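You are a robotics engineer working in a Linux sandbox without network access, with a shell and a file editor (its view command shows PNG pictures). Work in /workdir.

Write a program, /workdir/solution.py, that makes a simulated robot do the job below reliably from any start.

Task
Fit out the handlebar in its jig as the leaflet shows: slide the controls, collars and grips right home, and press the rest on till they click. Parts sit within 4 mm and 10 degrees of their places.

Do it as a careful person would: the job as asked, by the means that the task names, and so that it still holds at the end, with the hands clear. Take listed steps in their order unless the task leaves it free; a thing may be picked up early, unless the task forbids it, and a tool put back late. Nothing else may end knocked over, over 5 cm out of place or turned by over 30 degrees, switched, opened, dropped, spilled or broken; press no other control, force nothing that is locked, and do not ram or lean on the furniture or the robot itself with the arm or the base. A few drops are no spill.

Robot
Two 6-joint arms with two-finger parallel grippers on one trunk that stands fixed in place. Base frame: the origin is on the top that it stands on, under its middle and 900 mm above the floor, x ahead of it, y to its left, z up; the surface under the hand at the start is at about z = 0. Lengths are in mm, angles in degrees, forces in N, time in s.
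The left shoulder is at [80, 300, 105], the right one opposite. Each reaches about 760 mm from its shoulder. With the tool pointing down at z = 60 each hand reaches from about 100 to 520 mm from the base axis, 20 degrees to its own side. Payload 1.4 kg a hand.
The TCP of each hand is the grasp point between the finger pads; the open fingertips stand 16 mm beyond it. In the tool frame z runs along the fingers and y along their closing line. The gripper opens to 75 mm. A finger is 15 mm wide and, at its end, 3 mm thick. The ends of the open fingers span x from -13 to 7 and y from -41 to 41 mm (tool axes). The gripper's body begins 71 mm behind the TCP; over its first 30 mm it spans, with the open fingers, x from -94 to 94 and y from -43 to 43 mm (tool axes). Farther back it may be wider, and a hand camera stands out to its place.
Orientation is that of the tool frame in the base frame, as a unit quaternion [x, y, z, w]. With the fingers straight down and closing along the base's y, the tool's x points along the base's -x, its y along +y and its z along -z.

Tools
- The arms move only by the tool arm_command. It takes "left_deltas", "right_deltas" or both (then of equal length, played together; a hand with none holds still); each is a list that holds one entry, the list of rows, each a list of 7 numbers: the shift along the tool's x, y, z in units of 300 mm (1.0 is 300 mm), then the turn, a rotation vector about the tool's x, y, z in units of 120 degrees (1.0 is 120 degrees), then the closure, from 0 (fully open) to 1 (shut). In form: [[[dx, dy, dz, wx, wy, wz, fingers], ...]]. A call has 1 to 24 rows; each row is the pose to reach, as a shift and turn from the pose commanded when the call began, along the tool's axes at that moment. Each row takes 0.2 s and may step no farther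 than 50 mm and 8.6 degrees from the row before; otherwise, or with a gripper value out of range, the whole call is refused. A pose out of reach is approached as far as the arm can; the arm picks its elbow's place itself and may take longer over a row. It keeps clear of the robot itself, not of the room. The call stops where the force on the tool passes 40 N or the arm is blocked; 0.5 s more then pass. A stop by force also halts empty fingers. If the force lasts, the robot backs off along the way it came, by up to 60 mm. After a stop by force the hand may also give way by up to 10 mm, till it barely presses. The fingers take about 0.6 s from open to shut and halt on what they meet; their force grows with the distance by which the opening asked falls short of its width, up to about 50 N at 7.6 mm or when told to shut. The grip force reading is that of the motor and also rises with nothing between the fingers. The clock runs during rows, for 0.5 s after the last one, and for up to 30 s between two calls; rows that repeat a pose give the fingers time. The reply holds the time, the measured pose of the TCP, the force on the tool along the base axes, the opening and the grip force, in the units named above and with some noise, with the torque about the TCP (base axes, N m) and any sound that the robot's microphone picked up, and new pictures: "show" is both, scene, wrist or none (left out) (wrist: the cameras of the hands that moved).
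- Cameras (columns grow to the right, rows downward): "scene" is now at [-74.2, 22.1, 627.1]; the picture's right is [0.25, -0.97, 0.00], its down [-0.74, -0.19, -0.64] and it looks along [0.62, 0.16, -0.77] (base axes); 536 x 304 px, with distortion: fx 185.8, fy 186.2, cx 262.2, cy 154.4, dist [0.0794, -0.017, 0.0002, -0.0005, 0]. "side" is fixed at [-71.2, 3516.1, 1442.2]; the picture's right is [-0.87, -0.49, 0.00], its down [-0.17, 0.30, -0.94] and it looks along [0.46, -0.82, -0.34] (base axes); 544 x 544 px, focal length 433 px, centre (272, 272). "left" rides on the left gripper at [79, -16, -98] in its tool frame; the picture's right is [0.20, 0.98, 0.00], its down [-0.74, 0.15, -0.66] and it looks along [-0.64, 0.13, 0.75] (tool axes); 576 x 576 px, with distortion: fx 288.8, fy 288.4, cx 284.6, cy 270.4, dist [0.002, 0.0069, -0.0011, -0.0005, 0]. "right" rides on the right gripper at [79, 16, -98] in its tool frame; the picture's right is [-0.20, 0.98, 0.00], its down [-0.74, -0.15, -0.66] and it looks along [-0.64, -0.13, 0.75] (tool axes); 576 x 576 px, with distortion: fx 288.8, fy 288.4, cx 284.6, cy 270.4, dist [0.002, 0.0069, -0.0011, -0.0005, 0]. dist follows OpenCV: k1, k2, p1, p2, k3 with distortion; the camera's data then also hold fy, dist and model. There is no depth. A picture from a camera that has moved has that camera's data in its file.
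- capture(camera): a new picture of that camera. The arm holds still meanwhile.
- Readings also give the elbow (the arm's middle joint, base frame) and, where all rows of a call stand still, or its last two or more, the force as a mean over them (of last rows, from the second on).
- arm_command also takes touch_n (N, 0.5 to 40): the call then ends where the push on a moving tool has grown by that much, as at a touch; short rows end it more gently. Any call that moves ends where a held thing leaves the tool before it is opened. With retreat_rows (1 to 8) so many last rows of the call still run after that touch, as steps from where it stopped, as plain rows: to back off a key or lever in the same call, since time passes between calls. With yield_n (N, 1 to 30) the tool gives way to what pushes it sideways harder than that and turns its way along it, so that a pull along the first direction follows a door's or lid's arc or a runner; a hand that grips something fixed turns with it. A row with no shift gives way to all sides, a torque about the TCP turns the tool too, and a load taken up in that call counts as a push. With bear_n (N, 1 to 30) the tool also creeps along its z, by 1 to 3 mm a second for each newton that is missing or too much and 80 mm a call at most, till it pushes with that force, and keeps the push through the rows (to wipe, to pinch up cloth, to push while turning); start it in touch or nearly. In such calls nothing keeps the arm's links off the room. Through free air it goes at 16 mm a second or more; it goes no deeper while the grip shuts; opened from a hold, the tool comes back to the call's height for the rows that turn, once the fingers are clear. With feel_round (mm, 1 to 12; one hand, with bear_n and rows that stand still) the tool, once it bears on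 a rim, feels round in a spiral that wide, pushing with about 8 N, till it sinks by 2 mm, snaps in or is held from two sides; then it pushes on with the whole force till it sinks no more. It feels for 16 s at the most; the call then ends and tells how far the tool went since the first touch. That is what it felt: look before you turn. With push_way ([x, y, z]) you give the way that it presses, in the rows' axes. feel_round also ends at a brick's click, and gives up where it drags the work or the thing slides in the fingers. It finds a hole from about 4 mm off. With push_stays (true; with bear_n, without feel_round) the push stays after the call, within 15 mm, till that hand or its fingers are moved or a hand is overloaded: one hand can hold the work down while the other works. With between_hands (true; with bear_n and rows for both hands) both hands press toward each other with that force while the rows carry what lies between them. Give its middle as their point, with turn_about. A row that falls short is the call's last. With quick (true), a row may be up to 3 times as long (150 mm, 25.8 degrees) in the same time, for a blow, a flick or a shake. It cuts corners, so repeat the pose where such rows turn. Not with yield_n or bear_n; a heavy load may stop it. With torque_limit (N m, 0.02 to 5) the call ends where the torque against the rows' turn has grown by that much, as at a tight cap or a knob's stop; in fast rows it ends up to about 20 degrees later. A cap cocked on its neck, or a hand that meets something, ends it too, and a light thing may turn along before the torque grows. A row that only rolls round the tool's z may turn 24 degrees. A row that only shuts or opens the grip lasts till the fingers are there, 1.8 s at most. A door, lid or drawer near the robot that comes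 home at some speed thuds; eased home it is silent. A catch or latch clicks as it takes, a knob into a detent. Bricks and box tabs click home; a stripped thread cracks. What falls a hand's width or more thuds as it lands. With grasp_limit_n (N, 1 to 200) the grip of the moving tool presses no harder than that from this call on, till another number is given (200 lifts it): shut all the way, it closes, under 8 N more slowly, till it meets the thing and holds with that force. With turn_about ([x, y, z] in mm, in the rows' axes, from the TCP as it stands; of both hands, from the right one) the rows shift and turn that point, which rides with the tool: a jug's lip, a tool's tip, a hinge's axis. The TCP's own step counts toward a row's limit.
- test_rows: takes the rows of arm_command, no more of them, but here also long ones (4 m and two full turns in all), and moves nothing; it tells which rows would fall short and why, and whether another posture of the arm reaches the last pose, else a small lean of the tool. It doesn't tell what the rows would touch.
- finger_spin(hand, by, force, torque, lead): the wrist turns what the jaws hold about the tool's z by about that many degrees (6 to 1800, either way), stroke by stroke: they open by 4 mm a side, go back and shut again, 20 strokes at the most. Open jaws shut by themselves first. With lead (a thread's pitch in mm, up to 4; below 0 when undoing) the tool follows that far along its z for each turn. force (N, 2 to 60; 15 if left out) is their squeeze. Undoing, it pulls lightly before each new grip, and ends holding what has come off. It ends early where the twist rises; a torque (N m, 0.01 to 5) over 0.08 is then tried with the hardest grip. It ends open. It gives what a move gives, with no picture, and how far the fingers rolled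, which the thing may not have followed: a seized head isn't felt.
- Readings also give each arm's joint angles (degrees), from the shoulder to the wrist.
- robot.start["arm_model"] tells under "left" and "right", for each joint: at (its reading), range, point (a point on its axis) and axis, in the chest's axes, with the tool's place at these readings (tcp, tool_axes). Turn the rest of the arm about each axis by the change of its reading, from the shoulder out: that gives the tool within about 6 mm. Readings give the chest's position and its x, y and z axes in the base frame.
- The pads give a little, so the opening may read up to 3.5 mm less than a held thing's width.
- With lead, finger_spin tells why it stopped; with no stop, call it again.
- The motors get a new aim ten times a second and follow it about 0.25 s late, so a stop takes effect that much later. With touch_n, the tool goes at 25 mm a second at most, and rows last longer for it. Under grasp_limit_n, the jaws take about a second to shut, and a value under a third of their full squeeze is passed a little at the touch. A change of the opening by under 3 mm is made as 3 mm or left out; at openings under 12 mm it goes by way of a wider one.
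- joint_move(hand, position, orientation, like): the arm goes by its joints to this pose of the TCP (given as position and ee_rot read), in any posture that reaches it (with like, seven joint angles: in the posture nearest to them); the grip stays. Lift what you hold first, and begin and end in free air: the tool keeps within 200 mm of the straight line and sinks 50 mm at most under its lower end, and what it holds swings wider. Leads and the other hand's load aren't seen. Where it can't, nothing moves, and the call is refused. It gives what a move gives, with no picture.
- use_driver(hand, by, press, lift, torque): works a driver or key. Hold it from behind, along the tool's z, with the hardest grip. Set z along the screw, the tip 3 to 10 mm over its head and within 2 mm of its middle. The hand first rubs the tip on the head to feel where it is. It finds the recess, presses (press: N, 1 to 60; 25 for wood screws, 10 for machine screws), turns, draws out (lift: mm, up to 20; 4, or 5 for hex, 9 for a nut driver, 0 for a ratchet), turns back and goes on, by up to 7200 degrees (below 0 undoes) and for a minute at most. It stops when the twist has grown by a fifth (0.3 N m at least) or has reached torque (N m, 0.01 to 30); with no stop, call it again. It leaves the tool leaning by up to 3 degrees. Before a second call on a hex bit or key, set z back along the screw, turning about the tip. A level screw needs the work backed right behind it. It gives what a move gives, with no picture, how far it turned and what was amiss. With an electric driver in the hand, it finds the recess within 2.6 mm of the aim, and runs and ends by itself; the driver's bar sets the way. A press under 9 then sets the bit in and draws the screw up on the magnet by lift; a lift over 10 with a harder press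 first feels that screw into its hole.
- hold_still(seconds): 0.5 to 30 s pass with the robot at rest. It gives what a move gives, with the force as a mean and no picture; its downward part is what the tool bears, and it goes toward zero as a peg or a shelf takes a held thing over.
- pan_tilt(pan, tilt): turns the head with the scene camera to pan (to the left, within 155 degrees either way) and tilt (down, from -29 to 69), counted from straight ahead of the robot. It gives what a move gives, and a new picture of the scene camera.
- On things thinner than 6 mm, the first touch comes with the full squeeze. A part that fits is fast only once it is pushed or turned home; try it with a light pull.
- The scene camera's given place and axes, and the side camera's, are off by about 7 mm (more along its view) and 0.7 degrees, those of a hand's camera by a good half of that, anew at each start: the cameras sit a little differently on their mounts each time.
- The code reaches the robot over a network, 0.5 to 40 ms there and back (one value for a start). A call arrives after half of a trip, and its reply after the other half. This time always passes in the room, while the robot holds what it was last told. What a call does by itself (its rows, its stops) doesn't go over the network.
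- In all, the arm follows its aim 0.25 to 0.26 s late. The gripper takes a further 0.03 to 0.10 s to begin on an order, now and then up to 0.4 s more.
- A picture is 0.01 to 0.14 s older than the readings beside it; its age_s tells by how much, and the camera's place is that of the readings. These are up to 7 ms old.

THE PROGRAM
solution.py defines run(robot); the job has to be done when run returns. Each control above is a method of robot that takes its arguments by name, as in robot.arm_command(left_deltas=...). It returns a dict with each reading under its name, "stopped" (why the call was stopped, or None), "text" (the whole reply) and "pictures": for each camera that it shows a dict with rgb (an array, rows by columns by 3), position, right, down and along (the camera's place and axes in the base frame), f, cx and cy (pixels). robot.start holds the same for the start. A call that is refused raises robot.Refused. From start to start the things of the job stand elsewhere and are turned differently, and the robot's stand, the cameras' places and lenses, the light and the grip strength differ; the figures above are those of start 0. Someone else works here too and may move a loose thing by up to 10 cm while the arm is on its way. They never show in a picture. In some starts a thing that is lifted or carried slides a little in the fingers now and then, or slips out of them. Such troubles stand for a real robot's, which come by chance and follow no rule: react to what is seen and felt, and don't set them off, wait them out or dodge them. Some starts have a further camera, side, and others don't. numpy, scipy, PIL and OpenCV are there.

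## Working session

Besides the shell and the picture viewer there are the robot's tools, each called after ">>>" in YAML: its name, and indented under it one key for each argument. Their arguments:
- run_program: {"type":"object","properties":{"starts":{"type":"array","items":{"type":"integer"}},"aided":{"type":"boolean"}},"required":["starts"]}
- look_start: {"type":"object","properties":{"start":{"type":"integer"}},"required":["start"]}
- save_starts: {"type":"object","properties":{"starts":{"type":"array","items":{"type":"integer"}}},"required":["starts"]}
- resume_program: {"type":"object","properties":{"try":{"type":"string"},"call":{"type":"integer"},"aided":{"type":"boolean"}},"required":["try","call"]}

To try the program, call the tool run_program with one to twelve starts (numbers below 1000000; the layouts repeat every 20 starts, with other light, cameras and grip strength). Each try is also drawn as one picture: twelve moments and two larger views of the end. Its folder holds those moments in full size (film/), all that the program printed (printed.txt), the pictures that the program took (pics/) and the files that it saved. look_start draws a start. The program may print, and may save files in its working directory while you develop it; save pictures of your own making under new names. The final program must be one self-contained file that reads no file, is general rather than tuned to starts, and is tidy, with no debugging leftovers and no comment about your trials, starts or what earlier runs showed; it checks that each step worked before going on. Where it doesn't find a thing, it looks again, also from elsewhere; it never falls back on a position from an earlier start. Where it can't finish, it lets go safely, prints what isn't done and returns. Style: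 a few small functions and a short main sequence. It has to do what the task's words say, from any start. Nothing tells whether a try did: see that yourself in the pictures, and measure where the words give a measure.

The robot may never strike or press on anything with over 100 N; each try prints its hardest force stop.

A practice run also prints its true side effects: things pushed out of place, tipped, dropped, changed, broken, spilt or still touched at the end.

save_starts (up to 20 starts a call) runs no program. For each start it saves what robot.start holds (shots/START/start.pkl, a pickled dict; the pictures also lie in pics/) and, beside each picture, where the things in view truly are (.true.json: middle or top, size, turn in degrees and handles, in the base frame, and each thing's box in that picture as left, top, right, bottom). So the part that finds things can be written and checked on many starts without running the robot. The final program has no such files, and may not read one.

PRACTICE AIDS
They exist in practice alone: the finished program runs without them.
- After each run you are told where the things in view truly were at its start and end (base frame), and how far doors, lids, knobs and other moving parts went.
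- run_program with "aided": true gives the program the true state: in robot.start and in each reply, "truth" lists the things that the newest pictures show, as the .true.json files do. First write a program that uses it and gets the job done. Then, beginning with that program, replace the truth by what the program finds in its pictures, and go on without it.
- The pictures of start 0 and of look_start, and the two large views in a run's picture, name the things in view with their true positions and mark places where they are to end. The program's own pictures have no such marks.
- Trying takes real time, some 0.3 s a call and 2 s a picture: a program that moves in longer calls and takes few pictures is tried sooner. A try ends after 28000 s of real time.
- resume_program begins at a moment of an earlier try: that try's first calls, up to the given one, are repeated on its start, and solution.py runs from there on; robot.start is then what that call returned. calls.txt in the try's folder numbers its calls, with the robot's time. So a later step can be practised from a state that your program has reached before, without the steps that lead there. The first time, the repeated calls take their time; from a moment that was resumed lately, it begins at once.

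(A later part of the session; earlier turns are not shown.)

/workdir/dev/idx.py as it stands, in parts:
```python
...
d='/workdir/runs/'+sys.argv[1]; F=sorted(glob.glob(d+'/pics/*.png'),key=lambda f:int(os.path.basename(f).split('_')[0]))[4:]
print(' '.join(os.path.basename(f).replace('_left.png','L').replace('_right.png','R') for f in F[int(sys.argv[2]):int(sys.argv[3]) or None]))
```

>>> run_program:
  starts: [1036,1037,1038,1039,1040,1041,1042,1043,1044,1045,1046,1047]

```text
start 1036: the program ran to its end; ended at 1391 s after 640 calls; force stops 0; side effects: none; picture: runs/046_start1036/film.png
truly, at the start (base frame, mm): brass bell middle [374.0, 212.0, 42.0], turned -90.0 degrees; hand brake lever middle [309.0, 340.0, 33.0], turned -90.0 degrees; light switch middle [381.0, 102.0, 35.0], turned -90.0 degrees; thumb throttle middle [310.0, -200.0, 33.0], turned -90.0 degrees; grip collar middle [240.0, 308.0, 28.0], turned 162.0 degrees; ribbed grip middle [382.0, 358.0, 28.0], turned 180.0 degrees; grip collar middle [240.0, -204.0, 28.0], turned -5.0 degrees; ribbed grip middle [382.0, -254.0, 28.0], turned -180.0 degrees; bar end cap middle [240.0, 356.0, 28.0], turned 174.0 degrees; bar end cap middle [240.0, -252.0, 28.0], turned 174.0 degrees; speed display middle [378.0, 158.0, 19.0], turned -90.0 degrees; display cover middle [308.0, -276.0, 21.0], turned -90.0 degrees; power key middle [360.0, -174.0, 20.0], turned -90.0 degrees; front lamp middle [379.0, 267.0, 32.0], turned -90.0 degrees; turn signal middle [336.0, -142.0, 24.0], turned -90.0 degrees; turn signal middle [388.0, -142.0, 24.0], turned -90.0 degrees
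truly, at the end (base frame, mm): brass bell middle [247.0, 135.0, 98.0], turned -91.0 degrees; hand brake lever middle [268.0, 202.0, 87.0], turned -89.0 degrees; light switch middle [245.0, 5.0, 90.0], turned -91.0 degrees; thumb throttle middle [239.0, -13.0, 89.0], turned -91.0 degrees; grip collar middle [251.0, 168.0, 93.0], turned 5.0 degrees; ribbed grip middle [252.0, 223.0, 93.0], turned -1.0 degrees; grip collar middle [249.0, -27.0, 93.0], turned -1.0 degrees; ribbed grip middle [248.0, -82.0, 93.0], turned -1.0 degrees; bar end cap middle [253.0, 280.0, 94.0], turned 178.0 degrees; bar end cap middle [247.0, -139.0, 94.0], turned -6.0 degrees; speed display middle [256.0, 70.0, 113.0], turned -91.0 degrees; display cover middle [256.0, 70.0, 115.0], turned -91.0 degrees; power key middle [210.0, 71.0, 114.0], turned -91.0 degrees; front lamp middle [318.0, 69.0, 110.0], turned -91.0 degrees; turn signal middle [318.0, 111.0, 102.0], turned -90.0 degrees; turn signal middle [317.0, 27.0, 102.0], turned -91.0 degrees
Setback: the key is not where it was.
All parts are fitted.

start 1037: the program ran to its end; ended at 1318 s after 609 calls; force stops 0; side effects: none; picture: runs/046_start1037/film.png
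truly, at the start (base frame, mm): brass bell middle [374.0, 212.0, 42.0], turned -90.0 degrees; hand brake lever middle [309.0, 340.0, 33.0], turned -90.0 degrees; light switch middle [381.0, 102.0, 35.0], turned -90.0 degrees; thumb throttle middle [310.0, -200.0, 33.0], turned -90.0 degrees; grip collar middle [240.0, 308.0, 28.0], turned 162.0 degrees; ribbed grip middle [382.0, 358.0, 28.0], turned 180.0 degrees; grip collar middle [240.0, -204.0, 28.0], turned -5.0 degrees; ribbed grip middle [382.0, -254.0, 28.0], turned -180.0 degrees; bar end cap middle [240.0, 356.0, 28.0], turned 174.0 degrees; bar end cap middle [240.0, -252.0, 28.0], turned 174.0 degrees; speed display middle [378.0, 158.0, 19.0], turned -90.0 degrees; display cover middle [308.0, -276.0, 21.0], turned -90.0 degrees; power key middle [360.0, -174.0, 20.0], turned -90.0 degrees; front lamp middle [379.0, 267.0, 32.0], turned -90.0 degrees; turn signal middle [336.0, -142.0, 24.0], turned -90.0 degrees; turn signal middle [388.0, -142.0, 24.0], turned -90.0 degrees
truly, at the end (base frame, mm): brass bell middle [247.0, 135.0, 98.0], turned -91.0 degrees; hand brake lever middle [268.0, 202.0, 87.0], turned -89.0 degrees; light switch middle [245.0, 5.0, 90.0], turned -91.0 degrees; thumb throttle middle [239.0, -13.0, 89.0], turned -91.0 degrees; grip collar middle [251.0, 168.0, 93.0], turned -4.0 degrees; ribbed grip middle [252.0, 223.0, 93.0], turned 0.0 degrees; grip collar middle [249.0, -27.0, 93.0], turned -1.0 degrees; ribbed grip middle [248.0, -82.0, 93.0], turned -1.0 degrees; bar end cap middle [253.0, 280.0, 94.0], turned 178.0 degrees; bar end cap middle [247.0, -139.0, 94.0], turned -1.0 degrees; speed display middle [256.0, 70.0, 113.0], turned -91.0 degrees; display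 cover middle [256.0, 70.0, 115.0], turned -91.0 degrees; power key middle [210.0, 71.0, 114.0], turned -91.0 degrees; front lamp middle [318.0, 69.0, 110.0], turned -91.0 degrees; turn signal middle [317.0, 27.0, 102.0], turned -91.0 degrees; turn signal middle [318.0, 111.0, 102.0], turned -91.0 degrees
All parts are fitted.

start 1038: the program ran to its end; ended at 1439 s after 659 calls; force stops 0; side effects: none; picture: runs/046_start1038/film.png
truly, at the start (base frame, mm): brass bell middle [374.0, 212.0, 42.0], turned -90.0 degrees; hand brake lever middle [309.0, 340.0, 33.0], turned -90.0 degrees; light switch middle [381.0, 102.0, 35.0], turned -90.0 degrees; thumb throttle middle [310.0, -200.0, 33.0], turned -90.0 degrees; grip collar middle [240.0, 308.0, 28.0], turned 162.0 degrees; ribbed grip middle [382.0, 358.0, 28.0], turned 180.0 degrees; grip collar middle [240.0, -204.0, 28.0], turned -5.0 degrees; ribbed grip middle [382.0, -254.0, 28.0], turned -180.0 degrees; bar end cap middle [240.0, 356.0, 28.0], turned 174.0 degrees; bar end cap middle [240.0, -252.0, 28.0], turned 174.0 degrees; speed display middle [378.0, 158.0, 19.0], turned -90.0 degrees; display cover middle [308.0, -276.0, 21.0], turned -90.0 degrees; power key middle [360.0, -174.0, 20.0], turned -90.0 degrees; front lamp middle [379.0, 267.0, 32.0], turned -90.0 degrees; turn signal middle [336.0, -142.0, 24.0], turned -90.0 degrees; turn signal middle [388.0, -142.0, 24.0], turned -90.0 degrees
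truly, at the end (base frame, mm): brass bell middle [247.0, 135.0, 98.0], turned -91.0 degrees; hand brake lever middle [268.0, 202.0, 87.0], turned -89.0 degrees; light switch middle [244.0, 5.0, 90.0], turned -91.0 degrees; thumb throttle middle [239.0, -13.0, 89.0], turned -91.0 degrees; grip collar middle [251.0, 168.0, 93.0], turned -1.0 degrees; ribbed grip middle [252.0, 223.0, 93.0], turned 0.0 degrees; grip collar middle [249.0, -27.0, 93.0], turned -1.0 degrees; ribbed grip middle [248.0, -82.0, 93.0], turned -1.0 degrees; bar end cap middle [253.0, 280.0, 94.0], turned 179.0 degrees; bar end cap middle [247.0, -139.0, 94.0], turned -1.0 degrees; speed display middle [256.0, 70.0, 113.0], turned -91.0 degrees; display cover middle [256.0, 70.0, 115.0], turned -91.0 degrees; power key middle [210.0, 71.0, 114.0], turned -84.0 degrees; front lamp middle [318.0, 69.0, 110.0], turned -91.0 degrees; turn signal middle [318.0, 111.0, 102.0], turned -91.0 degrees; turn signal middle [316.0, 27.0, 102.0], turned -90.0 degrees
truly, parts that move: wheel hub bearing slides from 0 (shut) to 7 (open) mm: 0 at the start, 0 to 0 on the way, 0 at the end
Setback: the hand met something on its way.
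Setback: the key is not where it was.
Setback: the key does not click.
Setback: the key is not home.
All parts are fitted.

start 1039: the program ran to its end; ended at 1210 s after 564 calls; force stops 0; side effects: none; picture: runs/046_start1039/film.png
truly, at the start (base frame, mm): brass bell middle [374.0, 212.0, 42.0], turned -90.0 degrees; hand brake lever middle [309.0, 340.0, 33.0], turned -90.0 degrees; light switch middle [381.0, 102.0, 35.0], turned -90.0 degrees; thumb throttle middle [310.0, -200.0, 33.0], turned -90.0 degrees; grip collar middle [240.0, 308.0, 28.0], turned 162.0 degrees; ribbed grip middle [382.0, 358.0, 28.0], turned 180.0 degrees; grip collar middle [240.0, -204.0, 28.0], turned -5.0 degrees; ribbed grip middle [382.0, -254.0, 28.0], turned -180.0 degrees; bar end cap middle [240.0, 356.0, 28.0], turned 174.0 degrees; bar end cap middle [240.0, -252.0, 28.0], turned 174.0 degrees; speed display middle [378.0, 158.0, 19.0], turned -90.0 degrees; display cover middle [308.0, -276.0, 21.0], turned -90.0 degrees; power key middle [360.0, -174.0, 20.0], turned -90.0 degrees; front lamp middle [379.0, 267.0, 32.0], turned -90.0 degrees; turn signal middle [336.0, -142.0, 24.0], turned -90.0 degrees; turn signal middle [388.0, -142.0, 24.0], turned -90.0 degrees
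truly, at the end (base frame, mm): brass bell middle [247.0, 135.0, 98.0], turned -90.0 degrees; hand brake lever middle [268.0, 202.0, 87.0], turned -89.0 degrees; light switch middle [244.0, 5.0, 90.0], turned -91.0 degrees; thumb throttle middle [239.0, -13.0, 89.0], turned -91.0 degrees; grip collar middle [251.0, 168.0, 93.0], turned -1.0 degrees; ribbed grip middle [252.0, 223.0, 93.0], turned 0.0 degrees; grip collar middle [249.0, -27.0, 93.0], turned -1.0 degrees; ribbed grip middle [248.0, -82.0, 93.0], turned -1.0 degrees; bar end cap middle [253.0, 280.0, 94.0], turned 178.0 degrees; bar end cap middle [247.0, -139.0, 94.0], turned -1.0 degrees; speed display middle [256.0, 70.0, 113.0], turned -91.0 degrees; display cover middle [256.0, 70.0, 115.0], turned -91.0 degrees; power key middle [210.0, 71.0, 114.0], turned -91.0 degrees; front lamp middle [318.0, 69.0, 110.0], turned -91.0 degrees; turn signal middle [317.0, 27.0, 102.0], turned -93.0 degrees; turn signal middle [318.0, 111.0, 102.0], turned -91.0 degrees
truly, parts that move: wheel hub bearing slides from 0 (shut) to 7 (open) mm: 0 at the start, 0 to 0 on the way, 0 at the end; crimp press sliding table slides from 0 (shut) to 120 (open) mm: 120 at the start, 120 to 120 on the way, 120 at the end
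All parts are fitted.

start 1040: the program ran to its end; ended at 1344 s after 618 calls; force stops 0; side effects: none; picture: runs/046_start1040/film.png
truly, at the start (base frame, mm): brass bell middle [374.0, 212.0, 42.0], turned -90.0 degrees; hand brake lever middle [309.0, 340.0, 33.0], turned -90.0 degrees; light switch middle [381.0, 102.0, 35.0], turned -90.0 degrees; thumb throttle middle [310.0, -200.0, 33.0], turned -90.0 degrees; grip collar middle [240.0, 308.0, 28.0], turned 162.0 degrees; ribbed grip middle [382.0, 358.0, 28.0], turned 180.0 degrees; grip collar middle [240.0, -204.0, 28.0], turned -5.0 degrees; ribbed grip middle [382.0, -254.0, 28.0], turned -180.0 degrees; bar end cap middle [240.0, 356.0, 28.0], turned 174.0 degrees; bar end cap middle [240.0, -252.0, 28.0], turned 174.0 degrees; speed display middle [378.0, 158.0, 19.0], turned -90.0 degrees; display cover middle [308.0, -276.0, 21.0], turned -90.0 degrees; power key middle [360.0, -174.0, 20.0], turned -90.0 degrees; front lamp middle [379.0, 267.0, 32.0], turned -90.0 degrees; turn signal middle [336.0, -142.0, 24.0], turned -90.0 degrees; turn signal middle [388.0, -142.0, 24.0], turned -90.0 degrees
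truly, at the end (base frame, mm): brass bell middle [247.0, 135.0, 98.0], turned -91.0 degrees; hand brake lever middle [268.0, 202.0, 87.0], turned -89.0 degrees; light switch middle [245.0, 5.0, 90.0], turned -91.0 degrees; thumb throttle middle [239.0, -13.0, 89.0], turned -91.0 degrees; grip collar middle [252.0, 168.0, 93.0], turned 179.0 degrees; ribbed grip middle [252.0, 223.0, 93.0], turned -1.0 degrees; grip collar middle [249.0, -27.0, 93.0], turned -1.0 degrees; ribbed grip middle [248.0, -82.0, 93.0], turned -1.0 degrees; bar end cap middle [253.0, 280.0, 94.0], turned 178.0 degrees; bar end cap middle [247.0, -139.0, 94.0], turned -3.0 degrees; speed display middle [256.0, 70.0, 113.0], turned -91.0 degrees; display cover middle [256.0, 70.0, 115.0], turned -91.0 degrees; power key middle [210.0, 71.0, 114.0], turned -90.0 degrees; front lamp middle [318.0, 69.0, 110.0], turned -91.0 degrees; turn signal middle [317.0, 27.0, 102.0], turned -91.0 degrees; turn signal middle [318.0, 111.0, 102.0], turned -90.0 degrees
truly, parts that move: wheel hub bearing slides from 0 (shut) to 7 (open) mm: 0 at the start, 0 to 0 on the way, 0 at the end; crimp press sliding table slides from 0 (shut) to 120 (open) mm: 120 at the start, 120 to 120 on the way, 120 at the end
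All parts are fitted.

start 1041: the program ran to its end; ended at 559 s after 234 calls; force stops 0; side effects: none; picture: runs/046_start1041/film.png
truly, at the start (base frame, mm): brass bell middle [374.0, 212.0, 42.0], turned -90.0 degrees; hand brake lever middle [309.0, 340.0, 33.0], turned -90.0 degrees; light switch middle [381.0, 102.0, 35.0], turned -90.0 degrees; thumb throttle middle [310.0, -200.0, 33.0], turned -90.0 degrees; grip collar middle [240.0, 308.0, 28.0], turned 162.0 degrees; ribbed grip middle [382.0, 358.0, 28.0], turned 180.0 degrees; ribbed grip middle [382.0, -254.0, 28.0], turned -180.0 degrees; bar end cap middle [240.0, 356.0, 28.0], turned 174.0 degrees; speed display middle [378.0, 158.0, 19.0], turned -90.0 degrees; display cover middle [308.0, -276.0, 21.0], turned -90.0 degrees; power key middle [360.0, -174.0, 20.0], turned -90.0 degrees; front lamp middle [379.0, 267.0, 32.0], turned -90.0 degrees; turn signal middle [336.0, -142.0, 24.0], turned -90.0 degrees; turn signal middle [388.0, -142.0, 24.0], turned -90.0 degrees; crimp press sliding table middle [540.0, -360.0, 38.0], slid to 120.0 (shut 0.0, open 120.0); wheel hub bearing middle [320.0, -470.0, 41.0], slid to 0.0 (shut 0.0, open 7.0)
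truly, at the end (base frame, mm): brass bell middle [246.0, 135.0, 98.0], turned -90.0 degrees; hand brake lever middle [309.0, 339.0, 35.0], turned -89.0 degrees; grip collar middle [240.0, 308.0, 28.0], turned 180.0 degrees; ribbed grip middle [382.0, 358.0, 29.0], turned 180.0 degrees; grip collar middle [240.0, -204.0, 28.0], turned 0.0 degrees; ribbed grip middle [382.0, -254.0, 28.0], turned -180.0 degrees; bar end cap middle [240.0, 356.0, 28.0], turned 178.0 degrees; bar end cap middle [240.0, -252.0, 28.0], turned 174.0 degrees; speed display middle [312.0, 139.0, 19.0], turned -90.0 degrees; display cover middle [308.0, -276.0, 21.0], turned -90.0 degrees; power key middle [360.0, -174.0, 20.0], turned -90.0 degrees; front lamp middle [378.0, 267.0, 32.0], turned -90.0 degrees; turn signal middle [336.0, -142.0, 24.0], turned -90.0 degrees; turn signal middle [388.0, -142.0, 24.0], turned -90.0 degrees; wheel hub bearing middle [320.0, -470.0, 41.0], slid to 0.0 (shut 0.0, open 7.0); wheel hub middle [320.0, -470.0, 19.0], turned 0.0 degrees
truly, parts that move: crimp press sliding table slides from 0 (shut) to 120 (open) mm: 120 at the start, 120 to 120 on the way, 120 at the end; wheel hub bearing slides from 0 (shut) to 7 (open) mm: 0 at the start, 0 to 0 on the way, 0 at the end; pack charger mode dial turns from 0 (shut) to 120 (open) degrees: 0 at the start, 0 to 0 on the way, 0 at the end; programmer pin clamp turns from 0 (shut) to 100 (open) degrees: 100 at the start, 100 to 100 on the way, 100 at the end; service bench left top drawer slides from 0 (shut) to 368 (open) mm: 0 at the start, 0 to 0 on the way, 0 at the end
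Setback: the hand met something on its way.
Setback: the hand met something on its way.
Setback: the hand met something on its way.
Setback: the hand met something on its way.
Setback: the hand met something on its way.
Setback: the hand met something on its way.
Setback: the hand met something on its way.
Setback: the hand met something on its way.
Setback: the hand met something on its way.
Setback: the hand met something on its way.
Setback: the hand met something on its way.
Setback: the hand met something on its way.
Giving up: the display could not be fitted.
Not fitted: brake lever, right collar, left collar, right grip, left grip, right end cap, left end cap, display, cover, key, lamp, right signal, left signal

start 1042: the program ran to its end; ended at 1348 s after 618 calls; force stops 0; side effects: none; picture: runs/046_start1042/film.png
truly, at the start (base frame, mm): brass bell middle [374.0, 212.0, 42.0], turned -90.0 degrees; hand brake lever middle [309.0, 340.0, 33.0], turned -90.0 degrees; light switch middle [381.0, 102.0, 35.0], turned -90.0 degrees; thumb throttle middle [310.0, -200.0, 33.0], turned -90.0 degrees; grip collar middle [240.0, 308.0, 28.0], turned 162.0 degrees; ribbed grip middle [382.0, 358.0, 28.0], turned 180.0 degrees; ribbed grip middle [382.0, -254.0, 28.0], turned -180.0 degrees; bar end cap middle [240.0, 356.0, 28.0], turned 174.0 degrees; speed display middle [378.0, 158.0, 19.0], turned -90.0 degrees; display cover middle [308.0, -276.0, 21.0], turned -90.0 degrees; power key middle [360.0, -174.0, 20.0], turned -90.0 degrees; front lamp middle [379.0, 267.0, 32.0], turned -90.0 degrees; turn signal middle [336.0, -142.0, 24.0], turned -90.0 degrees; turn signal middle [388.0, -142.0, 24.0], turned -90.0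 degrees; crimp press sliding table middle [540.0, -360.0, 38.0], slid to 120.0 (shut 0.0, open 120.0); wheel hub bearing middle [320.0, -470.0, 41.0], slid to 0.0 (shut 0.0, open 7.0)
truly, at the end (base frame, mm): brass bell middle [247.0, 135.0, 98.0], turned -91.0 degrees; hand brake lever middle [268.0, 201.0, 87.0], turned -89.0 degrees; grip collar middle [251.0, 168.0, 93.0], turned 1.0 degrees; ribbed grip middle [252.0, 223.0, 93.0], turned -1.0 degrees; ribbed grip middle [248.0, -83.0, 93.0], turned -1.0 degrees; bar end cap middle [247.0, -139.0, 94.0], turned -179.0 degrees; speed display middle [256.0, 70.0, 113.0], turned -91.0 degrees; display cover middle [256.0, 70.0, 115.0], turned -91.0 degrees; front lamp middle [318.0, 69.0, 110.0], turned -91.0 degrees; turn signal middle [318.0, 111.0, 102.0], turned -91.0 degrees; wheel hub bearing middle [320.0, -470.0, 41.0], slid to 0.0 (shut 0.0, open 7.0); wheel hub middle [320.0, -470.0, 19.0], turned 0.0 degrees; wheel hub bearing middle [260.0, -560.0, 41.0], slid to 0.0 (shut 0.0, open 7.0); wheel hub middle [260.0, -560.0, 19.0], turned 0.0 degrees; bare handlebar middle [265.0, 70.0, 68.0], turned -91.0 degrees; green t-shirt middle [63.0, -604.0, 34.0], its own corners (two of the hem, then the upper outer ends) [[71.0, -684.0, 2.0], [59.0, -612.0, 1.0], [161.0, -555.0, 1.0], [-13.0, -658.0, 1.0]], the middle of its top edge [87.0, -517.0, 8.0], 20% lying open
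truly, parts that move: crimp press sliding table slides from 0 (shut) to 120 (open) mm: 120 at the start, 120 to 120 on the way, 120 at the end; wheel hub bearing slides from 0 (shut) to 7 (open) mm: 0 at the start, 0 to 0 on the way, 0 at the end; pack charger mode dial turns from 0 (shut) to 120 (open) degrees: 0 at the start, 0 to 0 on the way, 0 at the end; programmer pin clamp turns from 0 (shut) to 100 (open) degrees: 100 at the start, 100 to 100 on the way, 100 at the end; service bench left top drawer slides from 0 (shut) to 368 (open) mm: 0 at the start, 0 to 0 on the way, 0 at the end; pack charger start button slides from 0 (shut) to 3 (open) mm: -0 at the start, -0 to -0 on the way, -0 at the end; programmer start button slides from 0 (shut) to 3 (open) mm: -0 at the start, -0 to -0 on the way, -0 at the end; programmer speed limit dial turns from 0 (shut) to 120 (open) degrees: 0 at the start, 0 to 0 on the way, 0 at the end
All parts are fitted.

start 1043: the program ran to its end; ended at 1399 s after 654 calls; force stops 0; side effects: none; picture: runs/046_start1043/film.png
truly, at the start (base frame, mm): brass bell middle [374.0, 212.0, 42.0], turned -90.0 degrees; hand brake lever middle [309.0, 340.0, 33.0], turned -90.0 degrees; light switch middle [381.0, 102.0, 35.0], turned -90.0 degrees; thumb throttle middle [310.0, -200.0, 33.0], turned -90.0 degrees; grip collar middle [240.0, 308.0, 28.0], turned 162.0 degrees; ribbed grip middle [382.0, 358.0, 28.0], turned 180.0 degrees; grip collar middle [240.0, -204.0, 28.0], turned -5.0 degrees; ribbed grip middle [382.0, -254.0, 28.0], turned -180.0 degrees; bar end cap middle [240.0, 356.0, 28.0], turned 174.0 degrees; bar end cap middle [240.0, -252.0, 28.0], turned 174.0 degrees;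 speed display middle [378.0, 158.0, 19.0], turned -90.0 degrees; display cover middle [308.0, -276.0, 21.0], turned -90.0 degrees; power key middle [360.0, -174.0, 20.0], turned -90.0 degrees; front lamp middle [379.0, 267.0, 32.0], turned -90.0 degrees; turn signal middle [336.0, -142.0, 24.0], turned -90.0 degrees; turn signal middle [388.0, -142.0, 24.0], turned -90.0 degrees
truly, at the end (base frame, mm): brass bell middle [247.0, 135.0, 98.0], turned -91.0 degrees; hand brake lever middle [268.0, 202.0, 87.0], turned -89.0 degrees; light switch middle [244.0, 5.0, 90.0], turned -91.0 degrees; thumb throttle middle [239.0, -13.0, 89.0], turned -91.0 degrees; grip collar middle [251.0, 168.0, 93.0], turned 0.0 degrees; ribbed grip middle [252.0, 223.0, 93.0], turned -1.0 degrees; grip collar middle [249.0, -27.0, 93.0], turned -1.0 degrees; ribbed grip middle [248.0, -82.0, 93.0], turned -1.0 degrees; bar end cap middle [253.0, 280.0, 94.0], turned 178.0 degrees; bar end cap middle [247.0, -139.0, 94.0], turned -2.0 degrees; speed display middle [256.0, 70.0, 113.0], turned -91.0 degrees; display cover middle [256.0, 70.0, 115.0], turned -91.0 degrees; power key middle [210.0, 71.0, 114.0], turned -91.0 degrees; front lamp middle [318.0, 69.0, 110.0], turned -91.0 degrees; turn signal middle [318.0, 111.0, 102.0], turned -91.0 degrees; turn signal middle [317.0, 27.0, 102.0], turned -91.0 degrees
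truly, parts that move: wheel hub bearing slides from 0 (shut) to 7 (open) mm: 0 at the start, 0 to 0 on the way, 0 at the end
Setback: the display does not click.
Setback: the display is not home.
All parts are fitted.

start 1044: the program ran to its end; ended at 1286 s after 599 calls; force stops 0; side effects: none; picture: runs/046_start1044/film.png
truly, at the start (base frame, mm): brass bell middle [374.0, 212.0, 42.0], turned -90.0 degrees; hand brake lever middle [309.0, 340.0, 33.0], turned -90.0 degrees; light switch middle [381.0, 102.0, 35.0], turned -90.0 degrees; thumb throttle middle [310.0, -200.0, 33.0], turned -90.0 degrees; grip collar middle [240.0, 308.0, 28.0], turned 162.0 degrees; ribbed grip middle [382.0, 358.0, 28.0], turned 180.0 degrees; grip collar middle [240.0, -204.0, 28.0], turned -5.0 degrees; ribbed grip middle [382.0, -254.0, 28.0], turned -180.0 degrees; bar end cap middle [240.0, 356.0, 28.0], turned 174.0 degrees; bar end cap middle [240.0, -252.0, 28.0], turned 174.0 degrees; speed display middle [378.0, 158.0, 19.0], turned -90.0 degrees; display cover middle [308.0, -276.0, 21.0], turned -90.0 degrees; power key middle [360.0, -174.0, 20.0], turned -90.0 degrees; front lamp middle [379.0, 267.0, 32.0], turned -90.0 degrees; turn signal middle [336.0, -142.0, 24.0], turned -90.0 degrees; turn signal middle [388.0, -142.0, 24.0], turned -90.0 degrees
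truly, at the end (base frame, mm): brass bell middle [248.0, 135.0, 98.0], turned -91.0 degrees; hand brake lever middle [268.0, 202.0, 87.0], turned -89.0 degrees; light switch middle [245.0, 5.0, 90.0], turned -91.0 degrees; thumb throttle middle [239.0, -13.0, 89.0], turned -91.0 degrees; grip collar middle [251.0, 168.0, 93.0], turned 0.0 degrees; ribbed grip middle [252.0, 223.0, 93.0], turned 0.0 degrees; grip collar middle [249.0, -27.0, 93.0], turned -1.0 degrees; ribbed grip middle [248.0, -82.0, 93.0], turned -1.0 degrees; bar end cap middle [253.0, 280.0, 94.0], turned 16.0 degrees; bar end cap middle [247.0, -139.0, 94.0], turned -180.0 degrees; speed display middle [256.0, 70.0, 113.0], turned -91.0 degrees; display cover middle [256.0, 70.0, 115.0], turned -91.0 degrees; power key middle [210.0, 71.0, 114.0], turned -90.0 degrees; front lamp middle [318.0, 69.0, 110.0], turned -91.0 degrees; turn signal middle [316.0, 27.0, 102.0], turned -91.0 degrees; turn signal middle [318.0, 111.0, 102.0], turned -91.0 degrees
All parts are fitted.

start 1045: the program ran to its end; ended at 1382 s after 636 calls; force stops 0; side effects: none; picture: runs/046_start1045/film.png
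truly, at the start (base frame, mm): brass bell middle [374.0, 212.0, 42.0], turned -90.0 degrees; hand brake lever middle [309.0, 340.0, 33.0], turned -90.0 degrees; light switch middle [381.0, 102.0, 35.0], turned -90.0 degrees; thumb throttle middle [310.0, -200.0, 33.0], turned -90.0 degrees; grip collar middle [240.0, 308.0, 28.0], turned 162.0 degrees; ribbed grip middle [382.0, 358.0, 28.0], turned 180.0 degrees; grip collar middle [240.0, -204.0, 28.0], turned -5.0 degrees; ribbed grip middle [382.0, -254.0, 28.0], turned -180.0 degrees; bar end cap middle [240.0, 356.0, 28.0], turned 174.0 degrees; bar end cap middle [240.0, -252.0, 28.0], turned 174.0 degrees; speed display middle [378.0, 158.0, 19.0], turned -90.0 degrees; display cover middle [308.0, -276.0, 21.0], turned -90.0 degrees; power key middle [360.0, -174.0, 20.0], turned -90.0 degrees; front lamp middle [379.0, 267.0, 32.0], turned -90.0 degrees; turn signal middle [336.0, -142.0, 24.0], turned -90.0 degrees; turn signal middle [388.0, -142.0, 24.0], turned -90.0 degrees
truly, at the end (base frame, mm): brass bell middle [247.0, 135.0, 98.0], turned -90.0 degrees; hand brake lever middle [268.0, 202.0, 87.0], turned -89.0 degrees; light switch middle [244.0, 5.0, 90.0], turned -91.0 degrees; thumb throttle middle [239.0, -13.0, 89.0], turned -91.0 degrees; grip collar middle [251.0, 168.0, 93.0], turned -1.0 degrees; ribbed grip middle [252.0, 223.0, 93.0], turned -1.0 degrees; grip collar middle [249.0, -27.0, 93.0], turned -1.0 degrees; ribbed grip middle [248.0, -82.0, 93.0], turned -1.0 degrees; bar end cap middle [253.0, 280.0, 94.0], turned 178.0 degrees; bar end cap middle [247.0, -139.0, 94.0], turned -180.0 degrees; speed display middle [256.0, 70.0, 113.0], turned -91.0 degrees; display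 cover middle [256.0, 70.0, 115.0], turned -91.0 degrees; power key middle [210.0, 71.0, 114.0], turned -90.0 degrees; front lamp middle [317.0, 69.0, 110.0], turned -91.0 degrees; turn signal middle [317.0, 111.0, 102.0], turned -91.0 degrees; turn signal middle [316.0, 27.0, 102.0], turned -90.0 degrees
truly, parts that move: wheel hub bearing slides from 0 (shut) to 7 (open) mm: 0 at the start, 0 to 0 on the way, 0 at the end; crimp press sliding table slides from 0 (shut) to 120 (open) mm: 120 at the start, 120 to 120 on the way, 120 at the end
All parts are fitted.

start 1046: the program ran to its end; ended at 1285 s after 596 calls; force stops 0; side effects: none; picture: runs/046_start1046/film.png
truly, at the start (base frame, mm): brass bell middle [374.0, 212.0, 42.0], turned -90.0 degrees; hand brake lever middle [309.0, 340.0, 33.0], turned -90.0 degrees; light switch middle [381.0, 102.0, 35.0], turned -90.0 degrees; thumb throttle middle [310.0, -200.0, 33.0], turned -90.0 degrees; grip collar middle [240.0, 308.0, 28.0], turned 162.0 degrees; ribbed grip middle [382.0, 358.0, 28.0], turned 180.0 degrees; grip collar middle [240.0, -204.0, 28.0], turned -5.0 degrees; ribbed grip middle [382.0, -254.0, 28.0], turned -180.0 degrees; bar end cap middle [240.0, 356.0, 28.0], turned 174.0 degrees; bar end cap middle [240.0, -252.0, 28.0], turned 174.0 degrees; speed display middle [378.0, 158.0, 19.0], turned -90.0 degrees; display cover middle [308.0, -276.0, 21.0], turned -90.0 degrees; power key middle [360.0, -174.0, 20.0], turned -90.0 degrees; front lamp middle [379.0, 267.0, 32.0], turned -90.0 degrees; turn signal middle [336.0, -142.0, 24.0], turned -90.0 degrees; turn signal middle [388.0, -142.0, 24.0], turned -90.0 degrees
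truly, at the end (base frame, mm): brass bell middle [247.0, 135.0, 98.0], turned -91.0 degrees; hand brake lever middle [268.0, 201.0, 87.0], turned -89.0 degrees; light switch middle [245.0, 5.0, 90.0], turned -91.0 degrees; thumb throttle middle [239.0, -13.0, 89.0], turned -91.0 degrees; grip collar middle [251.0, 168.0, 93.0], turned 179.0 degrees; ribbed grip middle [252.0, 223.0, 93.0], turned -1.0 degrees; grip collar middle [249.0, -27.0, 93.0], turned -1.0 degrees; ribbed grip middle [248.0, -83.0, 93.0], turned -1.0 degrees; bar end cap middle [253.0, 280.0, 94.0], turned 177.0 degrees; bar end cap middle [247.0, -139.0, 94.0], turned 180.0 degrees; speed display middle [256.0, 70.0, 113.0], turned -91.0 degrees; display cover middle [256.0, 70.0, 115.0], turned -91.0 degrees; power key middle [210.0, 71.0, 114.0], turned -90.0 degrees; front lamp middle [318.0, 69.0, 110.0], turned -91.0 degrees; turn signal middle [318.0, 111.0, 102.0], turned -90.0 degrees; turn signal middle [316.0, 27.0, 102.0], turned -90.0 degrees
All parts are fitted.

start 1047: the program ran to its end; ended at 1323 s after 610 calls; force stops 0; side effects: none; picture: runs/046_start1047/film.png
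truly, at the start (base frame, mm): brass bell middle [374.0, 212.0, 42.0], turned -90.0 degrees; hand brake lever middle [309.0, 340.0, 33.0], turned -90.0 degrees; light switch middle [381.0, 102.0, 35.0], turned -90.0 degrees; thumb throttle middle [310.0, -200.0, 33.0], turned -90.0 degrees; grip collar middle [240.0, 308.0, 28.0], turned 162.0 degrees; ribbed grip middle [382.0, 358.0, 28.0], turned 180.0 degrees; ribbed grip middle [382.0, -254.0, 28.0], turned -180.0 degrees; bar end cap middle [240.0, 356.0, 28.0], turned 174.0 degrees; speed display middle [378.0, 158.0, 19.0], turned -90.0 degrees; display cover middle [308.0, -276.0, 21.0], turned -90.0 degrees; power key middle [360.0, -174.0, 20.0], turned -90.0 degrees; front lamp middle [379.0, 267.0, 32.0], turned -90.0 degrees; turn signal middle [336.0, -142.0, 24.0], turned -90.0 degrees; turn signal middle [388.0, -142.0, 24.0], turned -90.0 degrees; crimp press sliding table middle [540.0, -360.0, 38.0], slid to 120.0 (shut 0.0, open 120.0); wheel hub middle [320.0, -470.0, 19.0], turned 0.0 degrees
truly, at the end (base frame, mm): brass bell middle [247.0, 135.0, 98.0], turned -91.0 degrees; hand brake lever middle [270.0, 201.0, 87.0], turned -91.0 degrees; grip collar middle [252.0, 168.0, 93.0], turned -1.0 degrees; ribbed grip middle [252.0, 223.0, 93.0], turned -1.0 degrees; ribbed grip middle [248.0, -82.0, 93.0], turned -1.0 degrees; bar end cap middle [247.0, -139.0, 94.0], turned -1.0 degrees; speed display middle [256.0, 70.0, 113.0], turned -91.0 degrees; display cover middle [256.0, 70.0, 115.0], turned -91.0 degrees; front lamp middle [318.0, 69.0, 110.0], turned -91.0 degrees; turn signal middle [318.0, 111.0, 102.0], turned -91.0 degrees; wheel hub bearing middle [320.0, -470.0,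 41.0], slid to 0.0 (shut 0.0, open 7.0); wheel hub middle [320.0, -470.0, 19.0], turned 0.0 degrees; wheel hub middle [260.0, -560.0, 19.0], turned 0.0 degrees; bare handlebar middle [265.0, 70.0, 68.0], turned -91.0 degrees; crimp press sliding table middle [540.0, -360.0, 38.0], slid to 120.0 (shut 0.0, open 120.0); handlebar kit board middle [304.0, 52.0, 31.0], turned -90.0 degrees
truly, parts that move: crimp press sliding table slides from 0 (shut) to 120 (open) mm: 120 at the start, 120 to 120 on the way, 120 at the end; wheel hub bearing slides from 0 (shut) to 7 (open) mm: 0 at the start, 0 to 0 on the way, 0 at the end; pack charger mode dial turns from 0 (shut) to 120 (open) degrees: 0 at the start, 0 to 0 on the way, 0 at the end; programmer pin clamp turns from 0 (shut) to 100 (open) degrees: 100 at the start, 100 to 100 on the way, 100 at the end; service bench left top drawer slides from 0 (shut) to 368 (open) mm: 0 at the start, 0 to 0 on the way, 0 at the end; pack charger start button slides from 0 (shut) to 3 (open) mm: -0 at the start, -0 to -0 on the way, -0 at the end; programmer start button slides from 0 (shut) to 3 (open) mm: -0 at the start, -0 to -0 on the way, -0 at the end
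All parts are fitted.
```

```bash
cd /workdir; cmp solution.py dev/solution_v16_clean.py && echo v16; d=runs/046_start1041; awk '$1>=135{printf "%s:%.1f%s ", $1, $2-p, ($4=="arm_command"?"":"("substr($4,1,4)")")} {p=$2}' $d/calls.txt | fold -w 200; echo; ls $d/pics/*.png | xargs -n1 basename | sort -n | tail -36 | sed 's/_left.png/L/;s/_right.png/R/' | tr '\n' ' '; ls $d/film
```

```text
v16
135:0.9 136:3.5 137:1.0 138:2.3 139:0.9 140:1.9 141:1.0 142:2.0 143:3.0 144:0.9 145:3.5 146:0.9 147:2.4 148:0.9 149:1.9 150:0.9 151:1.6 152:6.9 153:0.9 154:3.5 155:1.0 156:2.3 157:0.9 158:1.9 159:0.9 
160:2.1 161:3.0 162:0.9 163:3.5 164:1.0 165:2.3 166:0.9 167:2.1 168:0.9 169:1.9 170:17.3 171:0.8(join) 172:0.7(join) 173:1.1 174:2.4 175:9.1 176:0.8(join) 177:0.7(join) 178:1.2 179:2.5 180:8.4 181:0.8
(join) 182:0.8(join) 183:1.1 184:2.4 185:8.1 186:0.8(join) 187:0.8(join) 188:1.1 189:2.4 190:8.4 191:0.8(join) 192:0.8(join) 193:1.1 194:2.5 195:7.9 196:0.8(join) 197:0.7(join) 198:1.2 199:2.3 200:7.8
 201:0.8(join) 202:0.8(join) 203:1.1 204:2.4 205:8.7 206:0.8(join) 207:0.7(join) 208:1.2 209:2.5 210:7.8 211:0.8(join) 212:0.7(join) 213:1.2 214:2.3 215:7.9 216:0.8(join) 217:0.7(join) 218:1.2 219:2.3
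 220:8.3 221:0.8(join) 222:0.8(join) 223:1.1 224:2.6 225:7.8 226:0.8(join) 227:0.7(join) 228:1.2 229:2.3 230:0.7(join) 231:1.2 232:2.3 233:1.6 234:2.8 
107L 110L 112L 114L 120L 124R 126R 128R 132R 135R 137R 140R 142R 144R 147R 150R 152R 154R 157R 162R 165R 168R 170R 172R 175L 177L 180L 182L 185R 188R 190R 192R 195L 197L 200L 202L 00_0s.png
01_25s.png
02_42s.png
03_95s.png
04_120s.png
05_154s.png
06_187s.png
07_236s.png
08_301s.png
09_376s.png
10_453s.png
11_559s.png
```

View /workdir/runs/046_start1041/film.png

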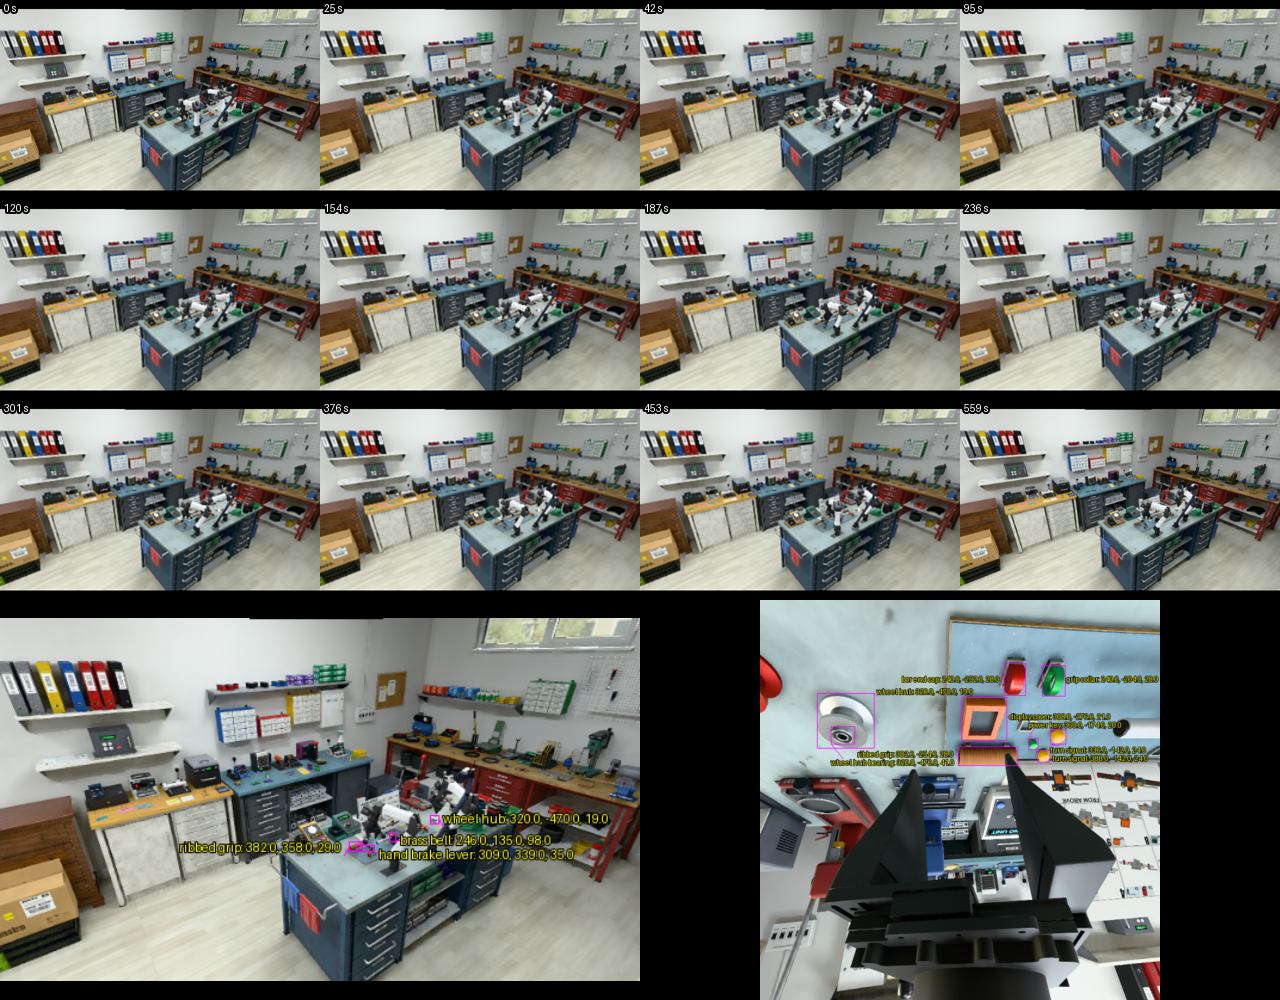

